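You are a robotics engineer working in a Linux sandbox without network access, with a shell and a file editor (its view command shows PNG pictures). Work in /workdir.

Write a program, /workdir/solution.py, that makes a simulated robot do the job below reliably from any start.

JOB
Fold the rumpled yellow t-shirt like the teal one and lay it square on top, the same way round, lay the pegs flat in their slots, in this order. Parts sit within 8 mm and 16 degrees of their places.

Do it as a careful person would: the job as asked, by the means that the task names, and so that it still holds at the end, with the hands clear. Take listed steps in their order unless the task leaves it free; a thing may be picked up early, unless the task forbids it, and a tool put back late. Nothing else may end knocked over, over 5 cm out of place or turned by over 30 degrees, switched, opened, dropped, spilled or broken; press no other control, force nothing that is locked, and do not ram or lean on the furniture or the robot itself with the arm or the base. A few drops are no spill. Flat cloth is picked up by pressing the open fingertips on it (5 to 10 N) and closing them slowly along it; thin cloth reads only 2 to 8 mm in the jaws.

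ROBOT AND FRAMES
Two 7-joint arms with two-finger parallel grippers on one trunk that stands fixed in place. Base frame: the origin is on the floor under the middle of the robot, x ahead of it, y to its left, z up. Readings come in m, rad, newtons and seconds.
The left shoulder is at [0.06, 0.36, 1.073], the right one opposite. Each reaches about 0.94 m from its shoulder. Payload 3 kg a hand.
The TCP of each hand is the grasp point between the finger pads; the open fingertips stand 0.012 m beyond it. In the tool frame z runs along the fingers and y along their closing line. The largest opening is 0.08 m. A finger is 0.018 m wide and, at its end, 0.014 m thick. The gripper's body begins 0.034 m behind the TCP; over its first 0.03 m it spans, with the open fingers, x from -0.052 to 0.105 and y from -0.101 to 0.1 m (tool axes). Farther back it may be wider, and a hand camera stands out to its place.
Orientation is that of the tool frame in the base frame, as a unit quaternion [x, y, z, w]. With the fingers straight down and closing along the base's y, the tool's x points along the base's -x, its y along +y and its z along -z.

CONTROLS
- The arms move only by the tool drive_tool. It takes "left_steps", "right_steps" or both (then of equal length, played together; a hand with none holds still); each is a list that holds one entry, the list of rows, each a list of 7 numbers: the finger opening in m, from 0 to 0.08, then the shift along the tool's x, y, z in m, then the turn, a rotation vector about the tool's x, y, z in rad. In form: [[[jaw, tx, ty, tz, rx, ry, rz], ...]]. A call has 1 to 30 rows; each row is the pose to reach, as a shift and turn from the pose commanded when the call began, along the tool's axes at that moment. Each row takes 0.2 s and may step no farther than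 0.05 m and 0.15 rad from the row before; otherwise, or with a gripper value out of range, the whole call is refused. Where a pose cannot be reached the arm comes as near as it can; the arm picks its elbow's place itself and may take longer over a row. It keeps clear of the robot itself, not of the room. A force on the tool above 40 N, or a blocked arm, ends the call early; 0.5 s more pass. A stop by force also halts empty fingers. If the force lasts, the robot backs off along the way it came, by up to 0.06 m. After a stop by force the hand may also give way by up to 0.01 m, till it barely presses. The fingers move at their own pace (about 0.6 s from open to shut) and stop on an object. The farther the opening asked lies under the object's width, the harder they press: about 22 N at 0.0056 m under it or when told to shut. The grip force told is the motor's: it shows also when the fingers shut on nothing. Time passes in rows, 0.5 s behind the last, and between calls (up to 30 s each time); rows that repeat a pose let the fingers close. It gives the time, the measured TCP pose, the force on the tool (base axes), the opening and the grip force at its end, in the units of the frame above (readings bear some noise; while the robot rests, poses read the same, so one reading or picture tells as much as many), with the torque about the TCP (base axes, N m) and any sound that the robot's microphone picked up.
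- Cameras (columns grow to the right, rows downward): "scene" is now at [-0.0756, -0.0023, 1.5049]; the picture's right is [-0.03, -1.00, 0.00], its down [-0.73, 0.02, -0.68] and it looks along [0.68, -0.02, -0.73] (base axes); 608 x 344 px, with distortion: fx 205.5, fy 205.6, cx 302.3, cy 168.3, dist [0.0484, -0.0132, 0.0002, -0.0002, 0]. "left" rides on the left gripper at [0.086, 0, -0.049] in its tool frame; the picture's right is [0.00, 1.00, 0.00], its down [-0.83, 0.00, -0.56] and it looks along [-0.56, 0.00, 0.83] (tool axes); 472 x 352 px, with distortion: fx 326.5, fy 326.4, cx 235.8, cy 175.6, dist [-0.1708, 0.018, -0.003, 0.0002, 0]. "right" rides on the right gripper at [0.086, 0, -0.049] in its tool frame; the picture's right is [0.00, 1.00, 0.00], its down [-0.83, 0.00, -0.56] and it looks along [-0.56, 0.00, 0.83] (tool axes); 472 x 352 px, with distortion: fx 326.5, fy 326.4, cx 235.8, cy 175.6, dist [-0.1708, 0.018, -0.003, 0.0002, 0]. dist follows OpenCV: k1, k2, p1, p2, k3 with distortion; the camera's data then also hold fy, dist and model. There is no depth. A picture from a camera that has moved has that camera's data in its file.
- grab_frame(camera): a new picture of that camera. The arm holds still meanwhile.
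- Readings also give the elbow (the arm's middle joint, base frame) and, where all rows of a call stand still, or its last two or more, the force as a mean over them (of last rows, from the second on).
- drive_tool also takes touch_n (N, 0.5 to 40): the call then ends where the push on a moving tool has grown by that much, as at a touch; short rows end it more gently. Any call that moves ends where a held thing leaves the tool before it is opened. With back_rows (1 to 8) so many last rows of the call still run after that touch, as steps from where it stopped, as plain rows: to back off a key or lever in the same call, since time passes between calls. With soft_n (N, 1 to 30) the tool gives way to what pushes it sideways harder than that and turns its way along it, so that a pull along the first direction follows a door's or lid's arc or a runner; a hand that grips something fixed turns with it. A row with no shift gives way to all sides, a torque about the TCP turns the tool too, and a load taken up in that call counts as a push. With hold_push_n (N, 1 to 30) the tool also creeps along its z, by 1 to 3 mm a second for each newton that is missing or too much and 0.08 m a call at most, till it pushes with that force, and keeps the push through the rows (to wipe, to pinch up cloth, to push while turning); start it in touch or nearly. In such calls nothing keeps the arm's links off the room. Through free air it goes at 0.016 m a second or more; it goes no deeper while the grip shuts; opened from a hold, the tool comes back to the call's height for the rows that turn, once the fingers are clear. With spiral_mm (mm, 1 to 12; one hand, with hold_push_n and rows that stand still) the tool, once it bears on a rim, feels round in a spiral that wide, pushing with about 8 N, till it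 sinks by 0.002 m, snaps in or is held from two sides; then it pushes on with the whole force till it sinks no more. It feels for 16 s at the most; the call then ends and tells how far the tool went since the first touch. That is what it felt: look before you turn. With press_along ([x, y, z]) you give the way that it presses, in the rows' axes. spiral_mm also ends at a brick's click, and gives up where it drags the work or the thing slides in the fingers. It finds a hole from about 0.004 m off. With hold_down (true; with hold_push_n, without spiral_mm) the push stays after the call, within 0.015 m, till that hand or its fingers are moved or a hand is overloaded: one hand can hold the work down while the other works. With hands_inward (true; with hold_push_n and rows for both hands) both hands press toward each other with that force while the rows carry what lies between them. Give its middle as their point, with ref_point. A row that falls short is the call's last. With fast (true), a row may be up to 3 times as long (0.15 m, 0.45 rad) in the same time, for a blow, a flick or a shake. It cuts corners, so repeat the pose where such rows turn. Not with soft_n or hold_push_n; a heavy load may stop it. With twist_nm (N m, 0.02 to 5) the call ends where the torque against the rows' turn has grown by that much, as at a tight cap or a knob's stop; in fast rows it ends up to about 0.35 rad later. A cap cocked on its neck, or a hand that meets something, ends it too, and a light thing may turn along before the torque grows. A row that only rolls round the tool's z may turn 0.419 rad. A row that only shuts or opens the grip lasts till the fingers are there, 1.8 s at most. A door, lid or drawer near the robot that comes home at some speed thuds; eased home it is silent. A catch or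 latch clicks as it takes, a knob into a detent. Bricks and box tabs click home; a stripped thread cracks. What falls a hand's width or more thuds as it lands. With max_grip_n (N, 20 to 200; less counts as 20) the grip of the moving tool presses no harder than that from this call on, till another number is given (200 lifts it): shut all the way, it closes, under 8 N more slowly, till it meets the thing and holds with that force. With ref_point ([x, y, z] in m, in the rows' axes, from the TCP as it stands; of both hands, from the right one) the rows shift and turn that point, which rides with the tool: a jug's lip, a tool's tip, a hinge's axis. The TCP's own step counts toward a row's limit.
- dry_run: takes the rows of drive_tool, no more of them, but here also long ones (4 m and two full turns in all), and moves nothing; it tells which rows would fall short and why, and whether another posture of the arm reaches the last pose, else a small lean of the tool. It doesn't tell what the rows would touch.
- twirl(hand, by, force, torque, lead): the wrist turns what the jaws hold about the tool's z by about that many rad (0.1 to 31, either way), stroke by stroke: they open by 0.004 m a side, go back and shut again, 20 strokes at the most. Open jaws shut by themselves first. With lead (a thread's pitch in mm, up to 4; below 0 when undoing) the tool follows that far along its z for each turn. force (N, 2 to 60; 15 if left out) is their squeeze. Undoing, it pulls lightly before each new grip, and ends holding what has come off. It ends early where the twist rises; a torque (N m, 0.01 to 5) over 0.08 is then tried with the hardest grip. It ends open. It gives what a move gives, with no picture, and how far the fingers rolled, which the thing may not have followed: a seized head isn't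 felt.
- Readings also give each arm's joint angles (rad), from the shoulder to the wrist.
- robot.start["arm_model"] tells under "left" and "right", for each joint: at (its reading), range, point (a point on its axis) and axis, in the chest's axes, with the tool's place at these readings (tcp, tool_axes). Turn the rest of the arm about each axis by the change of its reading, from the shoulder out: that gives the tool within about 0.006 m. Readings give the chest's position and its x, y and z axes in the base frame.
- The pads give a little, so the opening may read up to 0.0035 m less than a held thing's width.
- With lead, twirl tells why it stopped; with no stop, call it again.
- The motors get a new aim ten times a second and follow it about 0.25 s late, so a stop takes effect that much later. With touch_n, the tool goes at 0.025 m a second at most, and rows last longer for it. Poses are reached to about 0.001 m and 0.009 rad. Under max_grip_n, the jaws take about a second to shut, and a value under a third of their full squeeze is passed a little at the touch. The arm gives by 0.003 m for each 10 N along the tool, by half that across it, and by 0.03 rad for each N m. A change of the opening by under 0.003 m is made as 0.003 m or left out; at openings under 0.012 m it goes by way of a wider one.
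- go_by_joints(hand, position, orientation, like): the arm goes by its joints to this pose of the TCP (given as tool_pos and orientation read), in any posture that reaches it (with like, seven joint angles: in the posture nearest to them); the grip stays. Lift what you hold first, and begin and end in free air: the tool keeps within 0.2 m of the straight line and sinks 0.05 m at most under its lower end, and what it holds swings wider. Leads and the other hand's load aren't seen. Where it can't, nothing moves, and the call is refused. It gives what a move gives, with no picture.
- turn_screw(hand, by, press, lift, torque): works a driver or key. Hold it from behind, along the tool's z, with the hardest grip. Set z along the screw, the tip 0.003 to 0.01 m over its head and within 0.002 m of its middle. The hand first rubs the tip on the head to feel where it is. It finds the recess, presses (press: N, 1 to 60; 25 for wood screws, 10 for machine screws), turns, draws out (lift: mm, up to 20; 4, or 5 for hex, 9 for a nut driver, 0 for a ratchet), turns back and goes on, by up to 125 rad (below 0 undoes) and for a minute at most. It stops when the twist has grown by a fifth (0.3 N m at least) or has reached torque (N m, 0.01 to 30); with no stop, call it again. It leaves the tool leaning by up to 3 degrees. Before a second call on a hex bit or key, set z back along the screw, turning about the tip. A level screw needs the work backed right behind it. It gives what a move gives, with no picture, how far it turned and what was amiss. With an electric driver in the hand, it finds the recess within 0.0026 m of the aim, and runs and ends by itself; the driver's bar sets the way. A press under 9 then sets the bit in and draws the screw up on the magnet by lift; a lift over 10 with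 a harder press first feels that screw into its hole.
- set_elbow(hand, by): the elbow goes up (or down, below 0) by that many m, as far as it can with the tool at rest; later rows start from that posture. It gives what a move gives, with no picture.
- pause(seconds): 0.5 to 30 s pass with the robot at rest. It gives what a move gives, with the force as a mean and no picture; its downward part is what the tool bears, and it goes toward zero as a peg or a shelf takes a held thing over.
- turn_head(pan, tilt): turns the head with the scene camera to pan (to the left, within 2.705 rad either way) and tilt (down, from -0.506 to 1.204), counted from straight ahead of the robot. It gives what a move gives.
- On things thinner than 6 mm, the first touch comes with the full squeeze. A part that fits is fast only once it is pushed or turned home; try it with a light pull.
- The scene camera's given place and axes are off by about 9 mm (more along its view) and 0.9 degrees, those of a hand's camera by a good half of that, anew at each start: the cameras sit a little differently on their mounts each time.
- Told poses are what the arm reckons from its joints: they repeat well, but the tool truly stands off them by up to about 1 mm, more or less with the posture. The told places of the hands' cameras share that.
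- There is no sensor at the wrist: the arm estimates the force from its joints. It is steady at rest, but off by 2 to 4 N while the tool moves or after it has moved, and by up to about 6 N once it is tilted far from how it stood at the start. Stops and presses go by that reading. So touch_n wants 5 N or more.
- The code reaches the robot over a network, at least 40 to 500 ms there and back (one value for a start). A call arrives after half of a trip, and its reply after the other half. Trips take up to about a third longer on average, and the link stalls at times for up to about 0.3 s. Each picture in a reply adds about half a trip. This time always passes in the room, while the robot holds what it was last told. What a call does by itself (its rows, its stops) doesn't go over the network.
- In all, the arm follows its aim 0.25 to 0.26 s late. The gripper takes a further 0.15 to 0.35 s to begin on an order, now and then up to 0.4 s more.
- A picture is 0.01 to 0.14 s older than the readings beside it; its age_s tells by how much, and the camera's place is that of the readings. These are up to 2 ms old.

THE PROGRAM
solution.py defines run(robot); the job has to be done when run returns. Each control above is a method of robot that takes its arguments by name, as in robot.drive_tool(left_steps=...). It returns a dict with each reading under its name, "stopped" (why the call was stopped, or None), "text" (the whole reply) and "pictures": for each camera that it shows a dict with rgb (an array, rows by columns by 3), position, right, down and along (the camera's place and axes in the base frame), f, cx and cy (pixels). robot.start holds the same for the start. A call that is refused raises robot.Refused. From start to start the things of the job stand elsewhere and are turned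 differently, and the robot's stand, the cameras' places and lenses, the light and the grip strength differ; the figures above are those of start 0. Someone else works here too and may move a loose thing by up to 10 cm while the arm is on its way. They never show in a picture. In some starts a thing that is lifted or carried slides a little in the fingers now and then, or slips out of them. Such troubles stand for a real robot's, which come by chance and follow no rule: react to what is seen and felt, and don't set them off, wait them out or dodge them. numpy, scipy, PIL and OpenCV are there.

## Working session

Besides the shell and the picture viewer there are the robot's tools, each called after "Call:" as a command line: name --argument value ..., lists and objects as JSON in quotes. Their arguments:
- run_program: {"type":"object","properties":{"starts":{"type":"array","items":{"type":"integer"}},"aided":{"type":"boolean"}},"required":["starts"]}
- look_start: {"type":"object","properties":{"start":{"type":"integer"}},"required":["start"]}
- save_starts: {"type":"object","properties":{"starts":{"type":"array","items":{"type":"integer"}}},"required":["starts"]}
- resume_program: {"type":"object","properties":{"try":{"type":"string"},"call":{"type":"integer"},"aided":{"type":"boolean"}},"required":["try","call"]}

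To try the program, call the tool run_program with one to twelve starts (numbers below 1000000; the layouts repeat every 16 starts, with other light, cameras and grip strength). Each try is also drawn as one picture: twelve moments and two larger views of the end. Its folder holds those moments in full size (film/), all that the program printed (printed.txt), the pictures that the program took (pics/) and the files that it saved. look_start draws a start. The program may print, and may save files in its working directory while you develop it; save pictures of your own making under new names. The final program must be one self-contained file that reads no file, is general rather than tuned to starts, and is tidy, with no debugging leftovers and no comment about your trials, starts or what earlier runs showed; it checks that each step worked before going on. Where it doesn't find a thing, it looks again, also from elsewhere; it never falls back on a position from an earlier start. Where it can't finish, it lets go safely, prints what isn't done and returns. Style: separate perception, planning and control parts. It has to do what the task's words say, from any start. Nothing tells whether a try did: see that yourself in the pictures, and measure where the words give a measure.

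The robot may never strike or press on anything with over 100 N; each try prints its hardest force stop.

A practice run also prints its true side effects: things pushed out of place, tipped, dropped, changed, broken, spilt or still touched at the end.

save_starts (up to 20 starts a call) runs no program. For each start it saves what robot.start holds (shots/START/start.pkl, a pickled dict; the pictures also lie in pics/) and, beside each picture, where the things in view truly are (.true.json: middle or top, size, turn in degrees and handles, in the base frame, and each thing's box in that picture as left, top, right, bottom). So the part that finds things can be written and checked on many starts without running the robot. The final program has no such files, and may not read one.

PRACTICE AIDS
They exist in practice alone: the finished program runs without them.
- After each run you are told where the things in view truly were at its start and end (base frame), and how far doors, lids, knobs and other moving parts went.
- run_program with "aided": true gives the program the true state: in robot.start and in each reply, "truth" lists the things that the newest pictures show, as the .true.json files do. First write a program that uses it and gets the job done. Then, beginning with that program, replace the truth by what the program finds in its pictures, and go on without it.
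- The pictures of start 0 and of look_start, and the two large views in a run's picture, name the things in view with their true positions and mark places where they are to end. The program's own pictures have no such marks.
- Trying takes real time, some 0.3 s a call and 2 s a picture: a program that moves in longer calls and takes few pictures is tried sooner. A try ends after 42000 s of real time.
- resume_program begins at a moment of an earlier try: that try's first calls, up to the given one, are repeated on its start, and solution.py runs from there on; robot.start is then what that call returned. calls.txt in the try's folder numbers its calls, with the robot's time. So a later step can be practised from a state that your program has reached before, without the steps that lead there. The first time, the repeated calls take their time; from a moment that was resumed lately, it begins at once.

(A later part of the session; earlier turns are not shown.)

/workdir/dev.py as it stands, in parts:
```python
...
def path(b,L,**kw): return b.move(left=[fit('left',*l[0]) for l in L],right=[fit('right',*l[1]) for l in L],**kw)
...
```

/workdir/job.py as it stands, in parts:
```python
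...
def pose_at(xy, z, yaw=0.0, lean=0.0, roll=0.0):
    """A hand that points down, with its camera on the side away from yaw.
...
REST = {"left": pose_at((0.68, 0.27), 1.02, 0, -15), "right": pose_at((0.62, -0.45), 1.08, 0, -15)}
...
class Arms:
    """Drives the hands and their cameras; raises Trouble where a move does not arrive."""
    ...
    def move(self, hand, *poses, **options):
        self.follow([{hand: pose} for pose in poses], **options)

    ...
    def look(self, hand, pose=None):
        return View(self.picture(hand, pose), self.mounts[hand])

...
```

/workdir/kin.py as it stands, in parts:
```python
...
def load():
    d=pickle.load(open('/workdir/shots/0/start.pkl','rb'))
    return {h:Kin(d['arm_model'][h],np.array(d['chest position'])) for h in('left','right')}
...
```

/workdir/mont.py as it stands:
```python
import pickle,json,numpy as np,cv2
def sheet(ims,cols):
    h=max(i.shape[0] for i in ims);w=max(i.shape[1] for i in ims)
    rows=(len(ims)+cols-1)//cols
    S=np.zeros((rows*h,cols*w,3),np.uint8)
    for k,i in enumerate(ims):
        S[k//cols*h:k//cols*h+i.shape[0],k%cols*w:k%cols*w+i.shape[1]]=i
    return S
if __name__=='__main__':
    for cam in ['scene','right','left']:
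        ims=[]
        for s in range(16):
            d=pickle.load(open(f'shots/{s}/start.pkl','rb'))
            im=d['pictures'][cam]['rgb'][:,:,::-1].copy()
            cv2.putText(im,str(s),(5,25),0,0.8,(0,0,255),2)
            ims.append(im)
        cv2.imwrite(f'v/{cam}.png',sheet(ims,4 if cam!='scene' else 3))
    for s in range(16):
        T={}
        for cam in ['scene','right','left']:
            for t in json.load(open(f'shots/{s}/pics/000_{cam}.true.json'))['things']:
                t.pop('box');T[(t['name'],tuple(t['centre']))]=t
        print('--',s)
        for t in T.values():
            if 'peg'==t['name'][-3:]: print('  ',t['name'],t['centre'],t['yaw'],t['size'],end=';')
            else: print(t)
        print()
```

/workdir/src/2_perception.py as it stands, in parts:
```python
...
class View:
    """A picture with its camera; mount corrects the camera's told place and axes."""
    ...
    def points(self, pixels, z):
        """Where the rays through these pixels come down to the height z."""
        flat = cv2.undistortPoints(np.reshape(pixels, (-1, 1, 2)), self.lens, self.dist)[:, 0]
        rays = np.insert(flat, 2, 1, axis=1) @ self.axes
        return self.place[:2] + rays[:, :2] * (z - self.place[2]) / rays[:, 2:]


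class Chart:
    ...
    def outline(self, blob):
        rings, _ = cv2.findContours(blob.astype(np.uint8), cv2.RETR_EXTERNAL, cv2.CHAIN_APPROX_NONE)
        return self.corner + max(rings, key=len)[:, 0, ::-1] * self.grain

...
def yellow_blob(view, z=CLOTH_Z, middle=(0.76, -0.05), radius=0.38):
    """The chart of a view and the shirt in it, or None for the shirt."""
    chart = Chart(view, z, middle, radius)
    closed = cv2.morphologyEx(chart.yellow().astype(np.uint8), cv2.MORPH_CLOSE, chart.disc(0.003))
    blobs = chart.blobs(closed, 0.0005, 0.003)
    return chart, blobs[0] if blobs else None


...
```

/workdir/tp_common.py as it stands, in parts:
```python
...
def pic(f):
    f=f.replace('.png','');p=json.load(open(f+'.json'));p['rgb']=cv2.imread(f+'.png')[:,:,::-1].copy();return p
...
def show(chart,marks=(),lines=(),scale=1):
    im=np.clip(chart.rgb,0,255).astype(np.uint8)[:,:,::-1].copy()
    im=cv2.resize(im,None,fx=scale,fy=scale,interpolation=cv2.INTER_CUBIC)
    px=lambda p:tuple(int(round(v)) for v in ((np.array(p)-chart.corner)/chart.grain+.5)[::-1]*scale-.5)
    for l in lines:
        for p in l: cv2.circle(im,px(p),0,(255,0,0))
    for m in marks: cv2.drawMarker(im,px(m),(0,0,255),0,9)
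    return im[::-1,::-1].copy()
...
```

View /workdir/v/a.png

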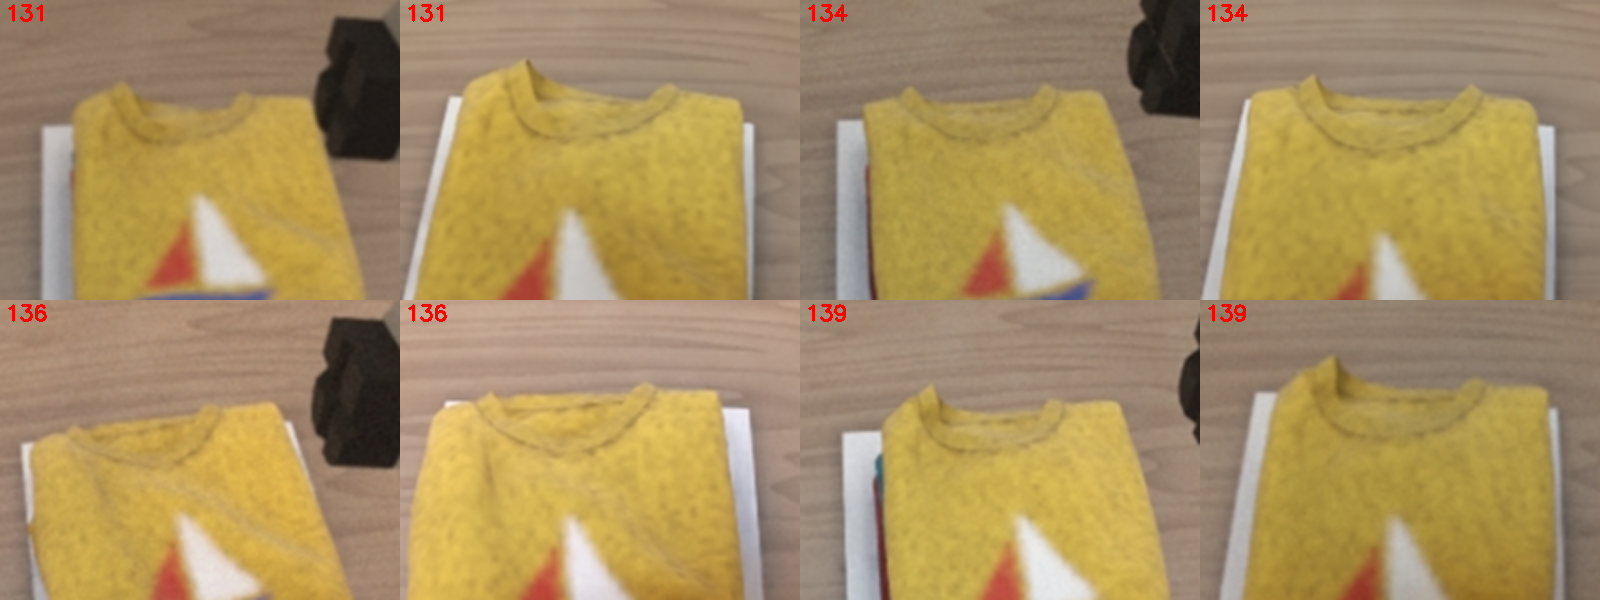

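View /workdir/v/b.png

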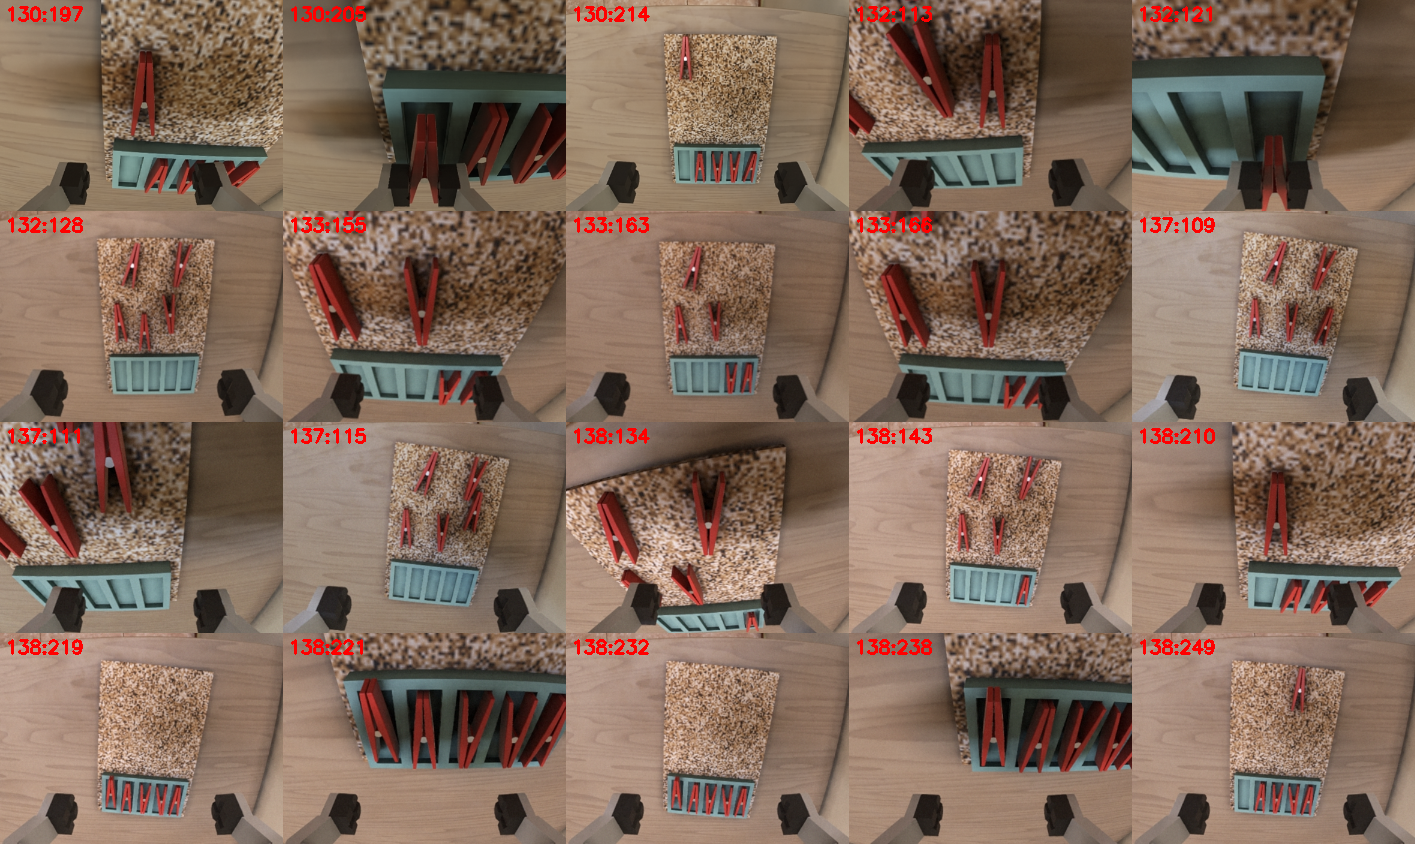

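```bash
cd /workdir; sed -n 60,76p runs/040_start132/calls.txt | cut -c1-100; grep -n grab_frame runs/040_start132/calls.txt | sed -n 15,19p; cat > solution.py <<'E'
import sys; sys.path.insert(0,'/workdir')
import job,spy,traceback,numpy as np
from job import *
def run(robot):
    R=spy.Spy(robot);arms=Arms(R)
    try:
        arms.move('left',REST['left'])
        arms.move('right',pose_at((.70,-.25),1.02,100),pose_at((.75,-.22),1.02,175,-18))
        for x,lean in((.75,-18),(.62,-30)):
            arms.look('right',pose_at((x,-.22),1.02,175,lean))
        print(R.seen)
    except Exception: print(traceback.format_exc())
E
```

```text
60 151.1 s drive_tool
61 154.7 s drive_tool
62 157.7 s drive_tool
63 159.1 s drive_tool
64 161.0 s drive_tool
65 163.0 s drive_tool
66 167.3 s drive_tool
67 169.7 s drive_tool
68 169.9 s grab_frame
69 172.8 s drive_tool
70 175.3 s drive_tool
71 175.6 s grab_frame
72 180.8 s drive_tool
73 189.1 s drive_tool
74 190.2 s drive_tool
75 191.8 s drive_tool
76 195.7 s drive_tool
54:54 129.7 s grab_frame
68:68 169.9 s grab_frame
71:71 175.6 s grab_frame
77:77 196.0 s grab_frame
82:82 215.3 s grab_frame
```

```bash
cd /workdir && cat solution.py && cmp job.py v/job40.py && echo same && ls && wc -l job.py
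```

```text
import sys; sys.path.insert(0,'/workdir')
import job,spy,traceback,numpy as np
from job import *
def run(robot):
    R=spy.Spy(robot);arms=Arms(R)
    try:
        arms.move('left',REST['left'])
        arms.move('right',pose_at((.70,-.25),1.02,100),pose_at((.75,-.22),1.02,175,-18))
        for x,lean in((.75,-18),(.62,-30)):
            arms.look('right',pose_at((x,-.22),1.02,175,lean))
        print(R.seen)
    except Exception: print(traceback.format_exc())
same
__pycache__
base11.py
base8.py
build.sh
cam.py
colstat.py
dev.py
job.py
kin.py
lg.sh
mont.py
pics
runs
shots
show.py
sl.sh
solution.py
spy.py
src
st.py
start0
t1.py
t2.py
t67.py
tp_board.py
tp_cal.py
tp_cal2.py
tp_clear.py
tp_clump.py
tp_common.py
tp_design.py
tp_dir.py
tp_final.py
tp_hf.py
tp_hf2.py
tp_hold.py
tp_leave.py
tp_open.py
tp_peg.py
tp_pegs2.py
tp_pile.py
tp_plan.py
tp_push.py
tp_shirt.py
tp_slv.py
tp_split.py
tp_split2.py
tp_sv.py
tp_teal.py
tp_tip.py
tp_tuck.py
tp_tuck2.py
tp_width.py
tr.py
v
1257 job.py
```

Call:
resume_program --try "040_start132" --call 68 --aided true

```text
start 132: the program ran to its end; ended at 181 s after 6 calls; force stops 0; side effects: pile board was pushed out of place; picture: runs/041_start132/film.png
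truly, at the start (base frame, m): yellow t-shirt middle [0.821, -0.126, 0.772], its own corners (two of the hem, then the upper outer ends) [[0.742, -0.13, 0.741], [0.814, -0.122, 0.741], [0.87, -0.225, 0.741], [0.766, -0.049, 0.741]], the middle of its top edge [0.905, -0.149, 0.745], 21% lying open; peg holder middle [0.863, 0.295, 0.753], turned -90.0 degrees; red peg middle [0.746, 0.361, 0.754], turned -6.0 degrees; red peg middle [0.746, 0.295, 0.754], turned -176.0 degrees; red peg middle [0.746, 0.229, 0.754], turned 5.0 degrees; red peg middle [0.643, 0.335, 0.754], turned 169.0 degrees; red peg middle [0.643, 0.255, 0.754], turned -14.0 degrees
truly, at the end (base frame, m): yellow t-shirt middle [0.704, -0.218, 0.801], its own corners (two of the hem, then the upper outer ends) [[0.781, -0.216, 0.792], [0.775, -0.234, 0.798], [0.737, -0.18, 0.789], [0.717, -0.266, 0.8]], the middle of its top edge [0.824, -0.215, 0.786], 28% lying open; peg holder middle [0.863, 0.295, 0.753], turned -90.0 degrees; red peg middle [0.746, 0.361, 0.754], turned -6.0 degrees; red peg middle [0.73, 0.32, 0.754], turned -173.0 degrees; red peg middle [0.746, 0.229, 0.754], turned 5.0 degrees; red peg middle [0.643, 0.335, 0.754], turned 169.0 degrees; red peg middle [0.643, 0.255, 0.754], turned -14.0 degrees; folded teal t-shirt middle [0.706, -0.215, 0.777], turned -93.0 degrees; folded red t-shirt middle [0.704, -0.215, 0.756], turned -96.0 degrees; cork mat middle [0.758, 0.295, 0.743], turned -90.0 degrees; white laundry board middle [0.703, -0.212, 0.743], turned -94.0 degrees
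```

```bash
cd /workdir && cp solution.py v/dev_overhead.py && cp v/job40.py solution.py && ls runs/041_start132 runs/041_start132/pics && cat runs/041_start132/printed.txt | head -20 && cat tp_common.py && cat tp_tip.py
```

```text
runs/041_start132:
calls.txt
film
film.png
log.txt
pics
printed.txt
solution.py

runs/041_start132/pics:
091_left.json
091_left.png
096_right.json
096_right.png
098_right.json
098_right.png
import sys,glob,json,re,time,cv2,numpy as np
sys.path.insert(0,'/workdir')
from job import *
from mont import sheet
def pic(f):
    f=f.replace('.png','');p=json.load(open(f+'.json'));p['rgb']=cv2.imread(f+'.png')[:,:,::-1].copy();return p
def pics(run,s,cam): return [f for f in sorted(glob.glob(f'/workdir/runs/{run:03d}_start{s}/pics/*_{cam}.png')) if '/000_' not in f]
def truth(s):
    out={}
    for f in glob.glob(f'/workdir/shots/{s%16}/pics/*.true.json'):
        for t in json.load(open(f))['things']: out[(t['name'],tuple(t['centre']))]=t
    return list(out.values())
def show(chart,marks=(),lines=(),scale=1):
    im=np.clip(chart.rgb,0,255).astype(np.uint8)[:,:,::-1].copy()
    im=cv2.resize(im,None,fx=scale,fy=scale,interpolation=cv2.INTER_CUBIC)
    px=lambda p:tuple(int(round(v)) for v in ((np.array(p)-chart.corner)/chart.grain+.5)[::-1]*scale-.5)
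    for l in lines:
        for p in l: cv2.circle(im,px(p),0,(255,0,0))
    for m in marks: cv2.drawMarker(im,px(m),(0,0,255),0,9)
    return im[::-1,::-1].copy()
np.set_printoptions(precision=4,suppress=True,linewidth=200)
# triangulate the far corners of the packet from the left and right cameras, tied together at the print
from tp_common import *
run=int(sys.argv[1]);ims=[]
P=within_reach('left',PILE_VIEWS[0]);cam=P.place+P.axes@CAMERA_PLACE
for s in map(int,sys.argv[2:]):
    F=pics(run,s,'left');L=[pic(f) for f in F]
    m=find_mount(L[1:5],find_holder(View(L[0])).at(-.15))
    at=[(f,p) for f,p in zip(F,L) if distance(p['position'],cam)<.01]
    n=int(re.search(r'/(\d+)_left',at[-1][0]).group(1))
    after=[f for f in pics(run,s,'right') if int(re.search(r'/(\d+)_right',f).group(1))>n][0]
    teal=find_teal(View(at[0][1],m),WORK_SPOT.xy);V=[View(at[-1][1],m),View(pic(after))];Z=.812
    C=[yellow_blob(v,Z,teal.spot.xy,.2) for v in V];pm=[print_middle(*c) for c in C]
    tips=[]
    for (c,b),p in zip(C,pm):
        line=c.outline(b)+pm[0]-p;a,l=teal.spot.local(line).T;k=(l>.025)&(l<.075)
        tips.append(line[k][a[k]>a[k].max()-.0015].mean(0))
    sl=[(t-v.place[:2])/(v.place[2]-Z) for t,v in zip(tips,V)];d=sl[0]-sl[1];h=(tips[0]-tips[1])[1]/d[1]
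    t=teal.spot.local(tips[0]-h*sl[0]);ta=teal.spot.local(teal.outline)[:,0].max()
    print(s,'left collar point z %.3f ahead %.0f (apparent %.0f) teal far edge %.0f'%(Z+h,t[0]*1000,teal.spot.local(tips[0])[0]*1000,ta*1000))
    for p in(at[-1][1],pic(after)):
        v=View(p);u,w=v.pixels(teal.spot.at(.06),.81).astype(int);im=p['rgb'][::-1,::-1,::-1];u,w=471-u,351-w
        im=cv2.resize(cv2.getRectSubPix(im.copy(),(200,150),(int(u),int(w))),(400,300),interpolation=cv2.INTER_CUBIC);cv2.putText(im,str(s),(5,20),0,.7,(0,0,255),2)
        if s in(131,139,136,134): ims.append(im)
cv2.imwrite('v/a.png',sheet(ims,4))
```

```bash
cd /workdir && cat > tp_over.py <<'E'
from tp_common import *
ims=[]
for n in ('096','098'):
    p=pic(f'runs/041_start132/pics/{n}_right.png'); print(p['position'],p['along'])
    im=cv2.resize(p['rgb'][:,:,::-1],None,fx=2,fy=2,interpolation=cv2.INTER_CUBIC);ims.append(im)
cv2.imwrite('v/a.png',np.hstack(ims))
E
python3 tp_over.py; grep -n "class Chart" -A32 job.py; grep -n "class View" -A50 job.py
```

```text
[0.8172, -0.2262, 1.0933] [-0.2772, 0.0291, -0.9604]
[0.6704, -0.2238, 1.1055] [-0.0739, 0.0074, -0.9972]
104:class Chart:
105-    """A view redrawn to scale on the level plane at height z; rows run along x."""
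106-
107-    def __init__(self, view, z, middle, radius, grain=0.001):
108-        self.grain, self.corner = grain, np.asarray(middle, float) - radius
109-        steps = np.arange(int(2 * radius / grain)) * grain
110-        self.xy = self.corner + np.stack(np.meshgrid(steps, steps, indexing="ij"), -1)
111-        pixels = view.pixels(self.xy, z).astype(np.float32)
112-        self.seen = np.all((pixels > 1) & (pixels < np.array(view.rgb.shape[1::-1]) - 2), -1)
113-        self.rgb = cv2.remap(view.rgb.astype(np.float32), pixels, None, cv2.INTER_LINEAR)
114-        red, green, blue = cv2.split(np.log(cv2.GaussianBlur(self.rgb, (0, 0), 1.0) + 6))
115-        self.redness, self.yellowness, self.green, self.blue = red - green, green - blue, green, blue
116-
117-    def yellow(self):
118-        tinted = (self.yellowness > 0.33) & (self.redness > -0.03)
119-        return self.seen & tinted & (self.yellowness - self.redness > 0.24)
120-
121-    def red(self):
122-        return self.seen & (self.redness > 0.55) & (self.redness - self.yellowness > 0.4)
123-
124-    def teal(self, limit):
125-        return self.seen & (self.redness < limit)
126-
127-    def sample(self, layer, xy):
128-        cells = np.moveaxis((xy - self.corner) / self.grain, -1, 0)
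129-        return map_coordinates(layer.astype(np.float32), cells, order=1)
130-
131-    def disc(self, size):
132-        return cv2.getStructuringElement(cv2.MORPH_ELLIPSE, (int(size / self.grain) | 1,) * 2)
133-
134-    def blobs(self, mask, least_area, thinnest):
135-        """The patches of a mask with their holes filled, the largest first."""
136-        mask = cv2.morphologyEx(binary_fill_holes(mask).astype(np.uint8), cv2.MORPH_OPEN,
74:class View:
75-    """A picture with its camera; mount corrects the camera's told place and axes."""
76-
77-    def __init__(self, picture, mount=np.zeros(6)):
78-        axes = Rotation.from_matrix([picture[k] for k in ("right", "down", "along")]).as_matrix()
79-        self.rgb = picture["rgb"]
80-        self.place = np.array(picture["position"]) + mount[:3] @ axes
81-        self.axes = Rotation.from_rotvec(mount[3:]).as_matrix() @ axes
82-        self.lens = np.array([[picture["f"], 0, picture["cx"]],
83-                              [0, picture.get("fy", picture["f"]), picture["cy"]], [0, 0, 1.0]])
84-        self.dist = np.array(picture.get("dist", np.zeros(5)), float)
85-
86-    def pixels(self, xy, z):
87-        """Where points show in the picture; far outside of it for those out of view."""
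88-        seen = (np.insert(xy, 2, z, axis=-1) - self.place) @ self.axes.T
89-        x, y = np.moveaxis(seen[..., :2] / np.maximum(seen[..., 2:], 1e-3), -1, 0)
90-        k1, k2, p1, p2, k3 = self.dist
91-        r2 = x * x + y * y
92-        gain = 1 + r2 * (k1 + r2 * (k2 + r2 * k3))
93-        bent = np.stack([x * gain + 2 * p1 * x * y + p2 * (r2 + 2 * x * x),
94-                         y * gain + 2 * p2 * x * y + p1 * (r2 + 2 * y * y)], -1)
95-        return np.where(r2[..., None] < 1.6, bent * self.lens.diagonal()[:2] + self.lens[:2, 2], -99)
96-
97-    def points(self, pixels, z):
98-        """Where the rays through these pixels come down to the height z."""
99-        flat = cv2.undistortPoints(np.reshape(pixels, (-1, 1, 2)), self.lens, self.dist)[:, 0]
100-        rays = np.insert(flat, 2, 1, axis=1) @ self.axes
101-        return self.place[:2] + rays[:, :2] * (z - self.place[2]) / rays[:, 2:]
102-
103-
104-class Chart:
105-    """A view redrawn to scale on the level plane at height z; rows run along x."""
106-
107-    def __init__(self, view, z, middle, radius, grain=0.001):
108-        self.grain, self.corner = grain, np.asarray(middle, float) - radius
109-        steps = np.arange(int(2 * radius / grain)) * grain
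110-        self.xy = self.corner + np.stack(np.meshgrid(steps, steps, indexing="ij"), -1)
111-        pixels = view.pixels(self.xy, z).astype(np.float32)
112-        self.seen = np.all((pixels > 1) & (pixels < np.array(view.rgb.shape[1::-1]) - 2), -1)
113-        self.rgb = cv2.remap(view.rgb.astype(np.float32), pixels, None, cv2.INTER_LINEAR)
114-        red, green, blue = cv2.split(np.log(cv2.GaussianBlur(self.rgb, (0, 0), 1.0) + 6))
115-        self.redness, self.yellowness, self.green, self.blue = red - green, green - blue, green, blue
116-
117-    def yellow(self):
118-        tinted = (self.yellowness > 0.33) & (self.redness > -0.03)
119-        return self.seen & tinted & (self.yellowness - self.redness > 0.24)
120-
121-    def red(self):
122-        return self.seen & (self.redness > 0.55) & (self.redness - self.yellowness > 0.4)
123-
124-    def teal(self, limit):
```

View /workdir/v/a.png

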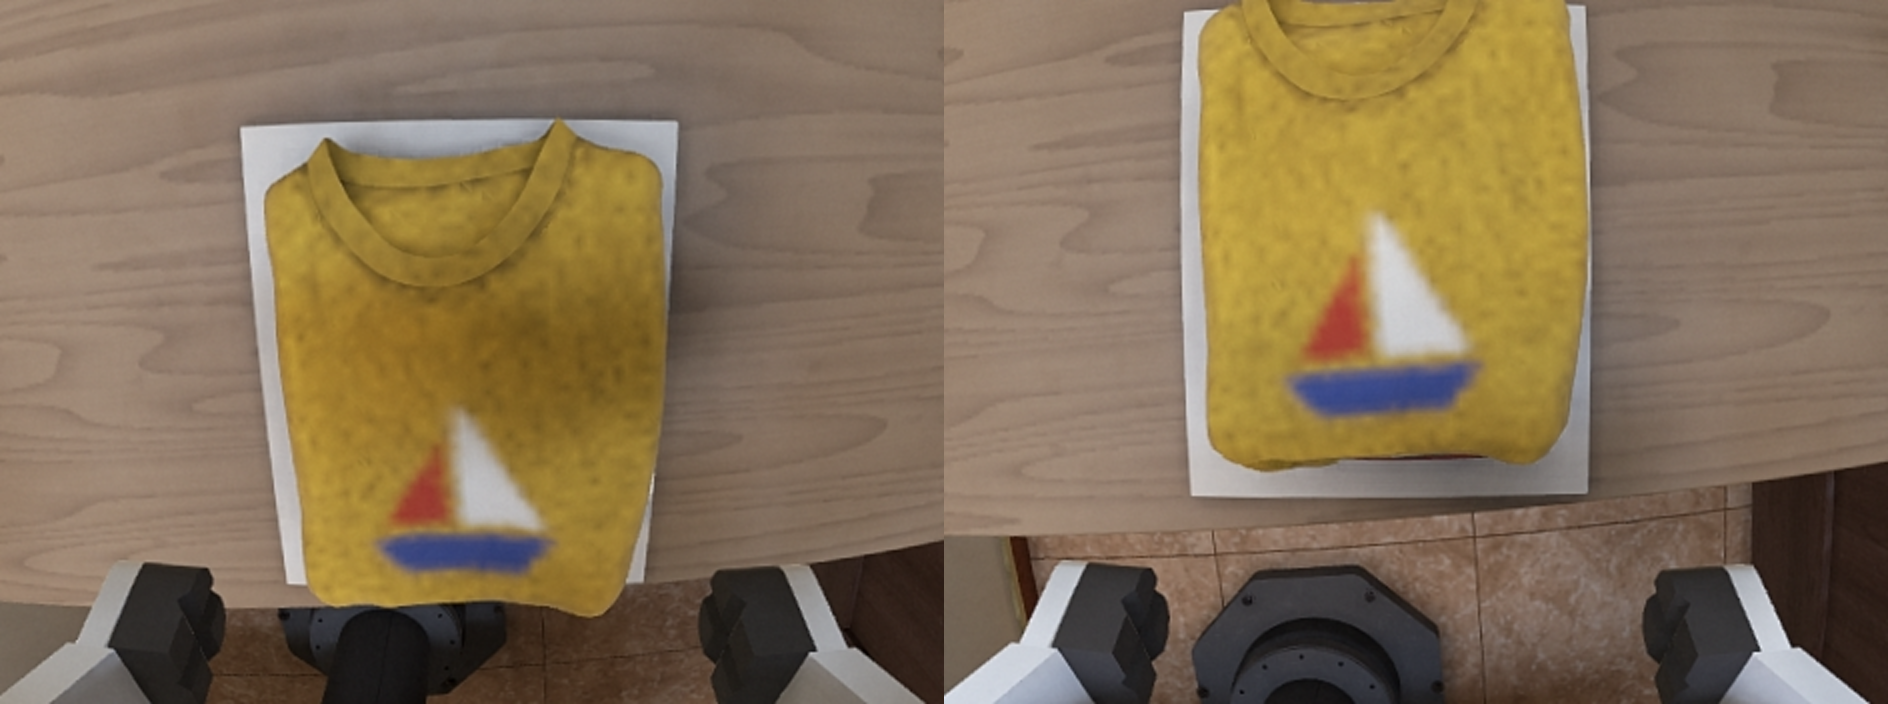

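```bash
cd /workdir && cat > tp_over.py <<'E'
from tp_common import *
ims=[]
mid=np.array([.706,-.215]);a=np.radians(-3);R=np.array([[np.cos(a),-np.sin(a)],[np.sin(a),np.cos(a)]])
def rect(hx,hy,m=mid,R=R):
    t=np.linspace(-1,1,300);o=np.ones(300)
    return [np.stack(q,1)*[hx,hy]@R.T+m for q in((t,o),(t,-o),(o,t),(-o,t))]
for n in ('096','098'):
    p=pic(f'runs/041_start132/pics/{n}_right.png');v=View(p)
    c,b=yellow_blob(v,.795,mid,.2)
    L=(c.outline(b)-mid)@R
    print(n,'ahead max %.0f min %.0f left max %.0f min %.0f'%tuple(1000*np.array([L[:,0].max(),L[:,0].min(),L[:,1].max(),L[:,1].min()])))
    for lo,hi in((-.1,-.08),(-.07,-.03),(-.02,.02),(.03,.07),(.08,.1)):
        k=(L[:,1]>lo)&(L[:,1]<hi)
        if k.any():print('  l',lo,hi,'far %.0f near %.0f'%(L[k,0].max()*1000,L[k,0].min()*1000))
    ims.append(show(c,lines=rect(.1145,.0945),scale=2))
v=View(pic('runs/041_start132/pics/096_right.png'))
print('board far corners',(v.points(np.array([[120.5,64.],[339,61]]),.746)-mid)@R)
v=View(pic('runs/041_start132/pics/098_right.png'))
print('board corners',(v.points(np.array([[(1184-944)/2,6.],[(1586-944)/2,3],[(1191-944)/2,247.5],[(1588-944)/2,246.5]]),.746)-mid)@R)
cv2.imwrite('v/a.png',np.hstack(ims))
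E
python3 tp_over.py; python3 - <<'E'
import json,glob
for f in glob.glob('/workdir/shots/4/pics/*scene.true.json'):
    for t in json.load(open(f))['things']:
        if 'peg' not in t['name']: print({k:v for k,v in t.items() if k!='box'})
E
```

```text
096 ahead max 129 min -133 left max 94 min -94
  l -0.1 -0.08 far 113 near -101
  l -0.07 -0.03 far 129 near -133
  l -0.02 0.02 far 118 near -121
  l 0.03 0.07 far 125 near -122
  l 0.08 0.1 far 110 near -120
098 ahead max 115 min -114 left max 94 min -93
  l -0.1 -0.08 far 109 near -94
  l -0.07 -0.03 far 109 near -114
  l -0.02 0.02 far 111 near -108
  l 0.03 0.07 far 115 near -114
  l 0.08 0.1 far 111 near -109
board far corners [[ 0.1368  0.1163]
 [ 0.1309 -0.1118]]
board corners [[ 0.1364  0.116 ]
 [ 0.1296 -0.1122]
 [-0.1411  0.1238]
 [-0.147  -0.1054]]
{'name': 'yellow t-shirt', 'centre': [0.821, -0.126, 0.772], 'corners': [[0.868, -0.244, 0.748], [0.92, -0.17, 0.742], [0.75, -0.027, 0.743], [0.72, -0.075, 0.744]], 'top_z': 0.851, 'own_corners': [[0.742, -0.13, 0.741], [0.814, -0.122, 0.741], [0.87, -0.225, 0.741], [0.766, -0.049, 0.741]], 'lies_open': 0.21, 'neck': [0.905, -0.149, 0.745]}
```

View /workdir/v/a.png

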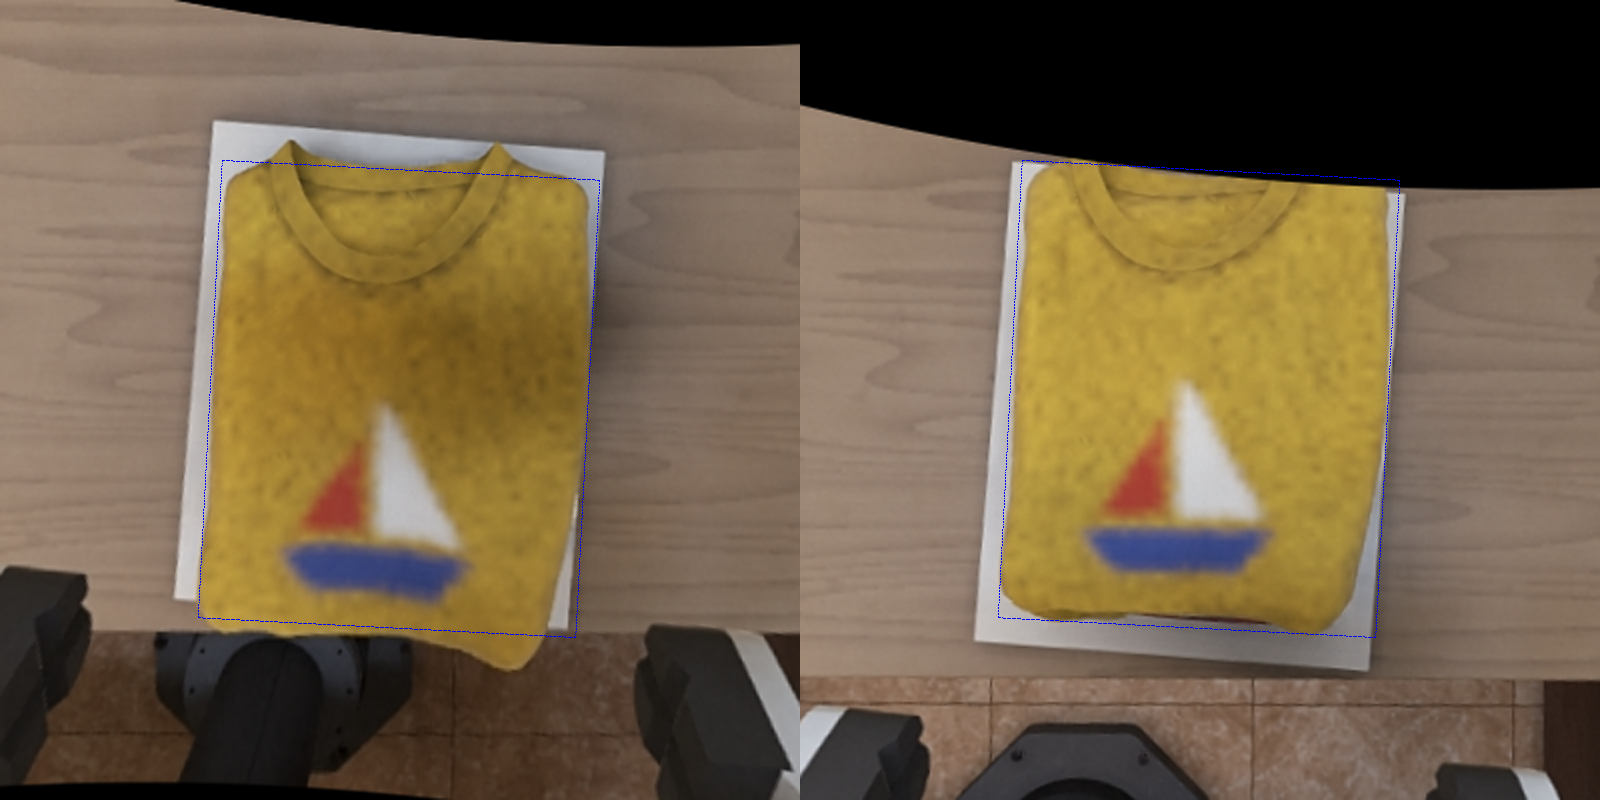

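```bash
cd /workdir && cat tp_final.py | head -40; python3 tp_final.py 40 128 129 130 131 132 133 134 135 136 137 138 139; python3 tp_width.py 40 128 129 130 131 132 133 134 135 136 137 138 139; python3 tp_tip.py 40 128 129 130 131 132 133 134 135 136 137 138 139; grep -n "PILE_AHEAD\|PILE_LEFT\|PILE_END\|PILE_TURN" job.py
```

```text
# usage: tp_final.py run starts... -> v/a.png packets with the teal outline, v/b.png holders
from tp_common import *
run=int(sys.argv[1]);ims=[];hs=[]
P=within_reach('left',PILE_VIEWS[0]);cam=P.place+P.axes@CAMERA_PLACE
for s in map(int,sys.argv[2:]):
    F=pics(run,s,'left');L=[pic(f) for f in F]
    holder=find_holder(View(L[0]));m=find_mount(L[1:5],holder.at(-.15))
    if m is None: m=np.zeros(6);print('no mount')
    at=[p for p in L if distance(p['position'],cam)<.01]
    teal=find_teal(View(at[0],m),WORK_SPOT.xy);v=View(at[-1],m);y=find_folded_yellow(v,teal.spot.xy)
    c=Chart(v,PILE_Z+.015,teal.spot.xy,.17,.001)
    im=show(c,[],[teal.outline[::3]]);cv2.putText(im,str(s),(5,20),0,.7,(0,0,255),2);ims.append(im)
    if y:
        e=[np.percentile(teal.spot.local(t.outline),[2,98],axis=0)*1000 for t in(y,teal)]
        print(s,'edge gaps near,right,far,left',(e[0]-e[1]).ravel().round(),'size',np.diff(e[0],axis=0).round(),np.diff(e[1],axis=0).round(),'turn %.1f'%wrap(y.spot.yaw-teal.spot.yaw))
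    v=View(L[-3],m);h=find_holder(v);im=show(Chart(v,SLOT_Z+.012,h.xy,.11,.00065));cv2.putText(im,str(s),(5,20),0,.7,(0,0,255),2);hs.append(im)
cv2.imwrite('/workdir/v/a.png',sheet(ims,4));cv2.imwrite('/workdir/v/b.png',sheet(hs,4))
128 edge gaps near,right,far,left [-1. -4. 10.  2.] size [[227. 185.]] [[216. 179.]] turn -0.9
129 edge gaps near,right,far,left [ 9. -2. 12.  3.] size [[220. 184.]] [[217. 178.]] turn -1.2
130 edge gaps near,right,far,left [-5. -6.  2.  5.] size [[224. 190.]] [[217. 179.]] turn -1.0
131 edge gaps near,right,far,left [ 5. -7. 19.  5.] size [[230. 191.]] [[216. 178.]] turn -2.1
132 edge gaps near,right,far,left [-1. -4. 14.  1.] size [[231. 183.]] [[216. 178.]] turn -2.5
133 edge gaps near,right,far,left [ 1. -1.  5.  6.] size [[220. 185.]] [[215. 178.]] turn -1.2
134 edge gaps near,right,far,left [-1. -2.  9.  3.] size [[227. 183.]] [[217. 179.]] turn -1.0
135 edge gaps near,right,far,left [ 3. -4.  4.  6.] size [[217. 189.]] [[217. 179.]] turn -0.3
136 edge gaps near,right,far,left [-1.  6. -1. 23.] size [[216. 195.]] [[216. 178.]] turn 1.3
137 edge gaps near,right,far,left [-5. -1.  6.  3.] size [[228. 183.]] [[217. 179.]] turn -2.1
138 edge gaps near,right,far,left [-3. -5.  2.  2.] size [[221. 185.]] [[216. 178.]] turn -1.8
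139 edge gaps near,right,far,left [-3. -4. 19.  1.] size [[238. 184.]] [[217. 179.]] turn -3.8
128 teal 180 (-89,90) | teal 177 (-85,92) | yel 189 185 181 (-93,91) | yel 183 179 175 (-89,89)
129 teal 180 (-89,91) | teal 174 (-83,91) | yel 189 185 181 (-92,93) | yel 180 176 172 (-83,93)
130 teal 181 (-90,91) | teal 187 (-88,99) | yel 195 191 187 (-96,96) | yel 200 195 191 (-91,104)
131 teal 179 (-89,90) | teal 183 (-87,96) | yel 196 192 188 (-97,95) | yel 197 193 188 (-91,101)
132 teal 179 (-89,90) | teal 181 (-95,87) | yel 188 184 180 (-94,90) | yel 189 185 180 (-97,88)
133 teal 179 (-90,90) | teal 186 (-89,97) | yel 191 187 182 (-91,96) | yel 196 192 187 (-88,104)
134 teal 180 (-90,91) | teal 185 (-87,98) | yel 188 184 180 (-91,93) | yel 190 186 182 (-89,97)
135 teal 180 (-89,90) | teal 183 (-91,92) | yel 195 190 186 (-93,96) | yel 197 193 189 (-93,99)
136 teal 179 (-89,90) | teal 180 (-88,93) | yel 203 198 194 (-84,115) | yel 197 193 188 (-80,113)
137 teal 180 (-90,90) | teal 181 (-90,91) | yel 187 183 179 (-91,93) | yel 187 183 179 (-90,93)
138 teal 179 (-89,90) | teal 174 (-87,87) | yel 188 185 181 (-94,91) | yel 182 178 174 (-91,87)
139 teal 180 (-90,91) | teal 179 (-91,88) | yel 189 185 181 (-94,91) | yel 183 179 176 (-94,85)
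128 left collar point z 0.783 ahead 133 (apparent 106) teal far edge 109
129 left collar point z 0.785 ahead 140 (apparent 114) teal far edge 110
130 left collar point z 0.789 ahead 123 (apparent 102) teal far edge 110
131 left collar point z 0.802 ahead 132 (apparent 122) teal far edge 110
132 left collar point z 0.783 ahead 142 (apparent 115) teal far edge 109
133 left collar point z 0.785 ahead 128 (apparent 104) teal far edge 109
134 left collar point z 0.793 ahead 129 (apparent 111) teal far edge 110
135 left collar point z 0.787 ahead 127 (apparent 104) teal far edge 110
136 left collar point z 0.835 ahead 75 (apparent 95) teal far edge 109
137 left collar point z 0.795 ahead 121 (apparent 105) teal far edge 110
138 left collar point z 0.779 ahead 132 (apparent 103) teal far edge 109
139 left collar point z 0.813 ahead 122 (apparent 123) teal far edge 110
575:PILE_AHEAD, PILE_LEFT, PILE_TURN, PILE_END = 0.009, -0.008, -1, 0.066
756:    pile = Spot(pile.at(PILE_AHEAD, PILE_LEFT), pile.yaw + PILE_TURN)
763:            over(PILE_END - 0.01, 0.064, 40, flat=0.9), over(PILE_END, 0.036, 40, flat=1)]
```

```bash
cd /workdir && sed -n 1,72p job.py; grep -n "^def \|^class " job.py
```

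```text
"""Fold the yellow t-shirt onto the teal one, then lay the pegs in their slots.

The shirt is spread by its sleeves, folded in half, taken up along the line of
one side fold and laid on the pile so that both sides fold under. That needs
both hands, so the pile's board is slid within their reach and back again.

Lengths are in metres and angles in degrees, in the base frame.
"""
from collections import namedtuple
from contextlib import suppress
from itertools import product

import cv2
import numpy as np
from scipy.integrate import cumulative_trapezoid
from scipy.ndimage import binary_fill_holes, map_coordinates
from scipy.optimize import least_squares
from scipy.spatial.transform import Rotation

# The robot.
HANDS = ("left", "right")
SHOULDER = {"left": np.array([0.06, 0.36, 1.073]), "right": np.array([0.06, -0.36, 1.073])}
WRIST_BACK, WRIST_ASIDE, ARM_REACH = 0.207, 0.088, 0.70
CAMERA_PLACE, CAMERA_AXIS = np.array([0.086, 0.0, -0.049]), np.array([-0.56, 0.0, 0.83])
TIP_LENGTH, FINGER_WIDTH, FINGER_THICKNESS, WIDE = 0.012, 0.018, 0.014, 0.08
EMPTY, BOTH_HALVES = 0.0008, 0.0045

# The table, and the heights and sizes (length, width) of the things on it.
TABLE_Z, TABLE_EDGE_X = 0.74, 0.55
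CLOTH_Z, BOARD_Z, PILE_Z = 0.745, 0.746, 0.788
MAT_Z, SLOT_Z, HOLDER_Z = 0.746, 0.754, 0.761
SHIRT_SIZE, COLLAR_WIDTH = (0.425, 0.32), 0.11
BOARD_SIZE = (0.28, 0.23)
HOLDER_SIZE, SLOT_SIZE = (0.094, 0.176), (0.077, 0.0235)
SLOTS, SLOT_PITCH = 5, 0.034
PEG_LENGTH, PEG_WIDTH, PEG_HEIGHT = 0.074, 0.02, 0.016


class Trouble(Exception):
    """A step did not work."""


def unit(angle):
    return np.array([np.cos(np.radians(angle)), np.sin(np.radians(angle))])


def heading(vector):
    return np.degrees(np.arctan2(vector[1], vector[0]))


def wrap(angle, period=360):
    return (angle + period / 2) % period - period / 2


def distance(a, b):
    return np.linalg.norm(np.asarray(a) - b, axis=-1)


class Spot(namedtuple("Spot", "xy yaw")):
    """A place on the table with a direction ahead."""

    def axes(self):
        return np.array([unit(self.yaw), unit(self.yaw + 90)])

    def at(self, ahead, left=0.0):
        return self.xy + np.array([ahead, left]) @ self.axes()

    def local(self, xy):
        return (xy - self.xy) @ self.axes().T


# ---------------------------------------------------------------- perception
39:class Trouble(Exception):
43:def unit(angle):
47:def heading(vector):
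51:def wrap(angle, period=360):
55:def distance(a, b):
59:class Spot(namedtuple("Spot", "xy yaw")):
74:class View:
104:class Chart:
164:def box_around(points, near_yaw=0.0):
171:def rim(size, left=0.0):
183:def fit_edges(chart, layer, usable, points, normals, guess, reach, contrast):
207:def match_cork(charts, reach):
234:def find_mount(pictures, mat_xy):
262:def yellow_blob(view, z=CLOTH_Z, middle=(0.76, -0.05), radius=0.38):
270:def find_sleeves(view):
279:def corner_is_there(view, tip):
286:def straight_edge(line, across, span):
303:def print_middle(chart, blob):
311:def find_hem(view):
333:def find_half_fold(view):
354:def find_board(view, guess):
373:def folded_shirt(line):
386:def turned_round(shirt):
390:def find_teal(view, middle):
402:def find_folded_yellow(view, middle):
412:def lies_square(top, under):
418:def find_holder(view, guess=None):
441:def slot_offsets():
448:def peg_shape(yaw, slant, grain):
459:def part_pegs(chart, patch, slant):
475:def find_pegs(view, middle, radius, holder):
501:def find_held_peg(view, grasp, foot_z):
515:def spring_height(views, holder, slot):
532:def slot_spots(holder):
540:def survey_pegs(view):
584:class Pose(namedtuple("Pose", "place axes")):
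602:def pose_at(xy, z, yaw=0.0, lean=0.0, roll=0.0):
611:def tips_at(xy, z, yaw, lean):
617:def aimed_at(xy, z, yaw, lean, away):
623:def stretch(hand, pose):
630:def within_reach(hand, pose):
638:def both_hands(line, z, span, left, right, drop=0.0):
648:def splayed(poses):
653:def rows_between(start, goal, step, turn=0.13):
659:def between(start, goal, share):
665:def in_small_steps(start, path, step):
684:def board_views(board):
690:def calibration_views(mat_xy):
695:def sleeve_grips(sleeves):
703:def spreading_path(grips):
714:def halving_grips(hem, nearer=0.0):
719:def halving_paths(hem):
734:def holding_grips(fold, lift=0.0):
741:def piling_paths(fold, pile):
767:def smoothing_path(left, right):
773:def board_course(start, goal, side):
789:def next_board_spot(board, goal, side):
797:def pushing_paths(start, goal):
812:def leaving_path(pose):
818:def peg_lean(holder):
826:def peg_pose(spot, floor, lean):
831:def seating_path(slot, held, lean):
844:def things_around(peg, survey):
850:def clearance(xy, things):
854:def spare_spot(peg, survey):
863:def free_grasp(peg, survey):
874:def nudging_path(survey):
900:class Arms:
1010:def calibrate(arms):
1022:def take_cloth(arms, tries, what):
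1032:def spread_shirt(arms):
1049:def halve_shirt(arms, hem):
1064:def fold_in_half(arms):
1075:def look_for_board(arms, guess):
1079:def push_board(arms, board, target):
1091:def slide_board(arms, board, goal):
1103:def take_by_hold_line(arms):
1117:def lay_on_pile(arms):
1135:def fold_shirt(arms):
1150:def take_peg(arms, peg, survey, lean):
1171:def seat_peg(arms, holder, number, lean):
1192:def lies_flat(arms, holder, number):
1200:def move_peg(arms, peg, survey):
1215:def nudge_peg(arms, survey):
1224:def lay_pegs(arms):
1249:def run(robot):
```

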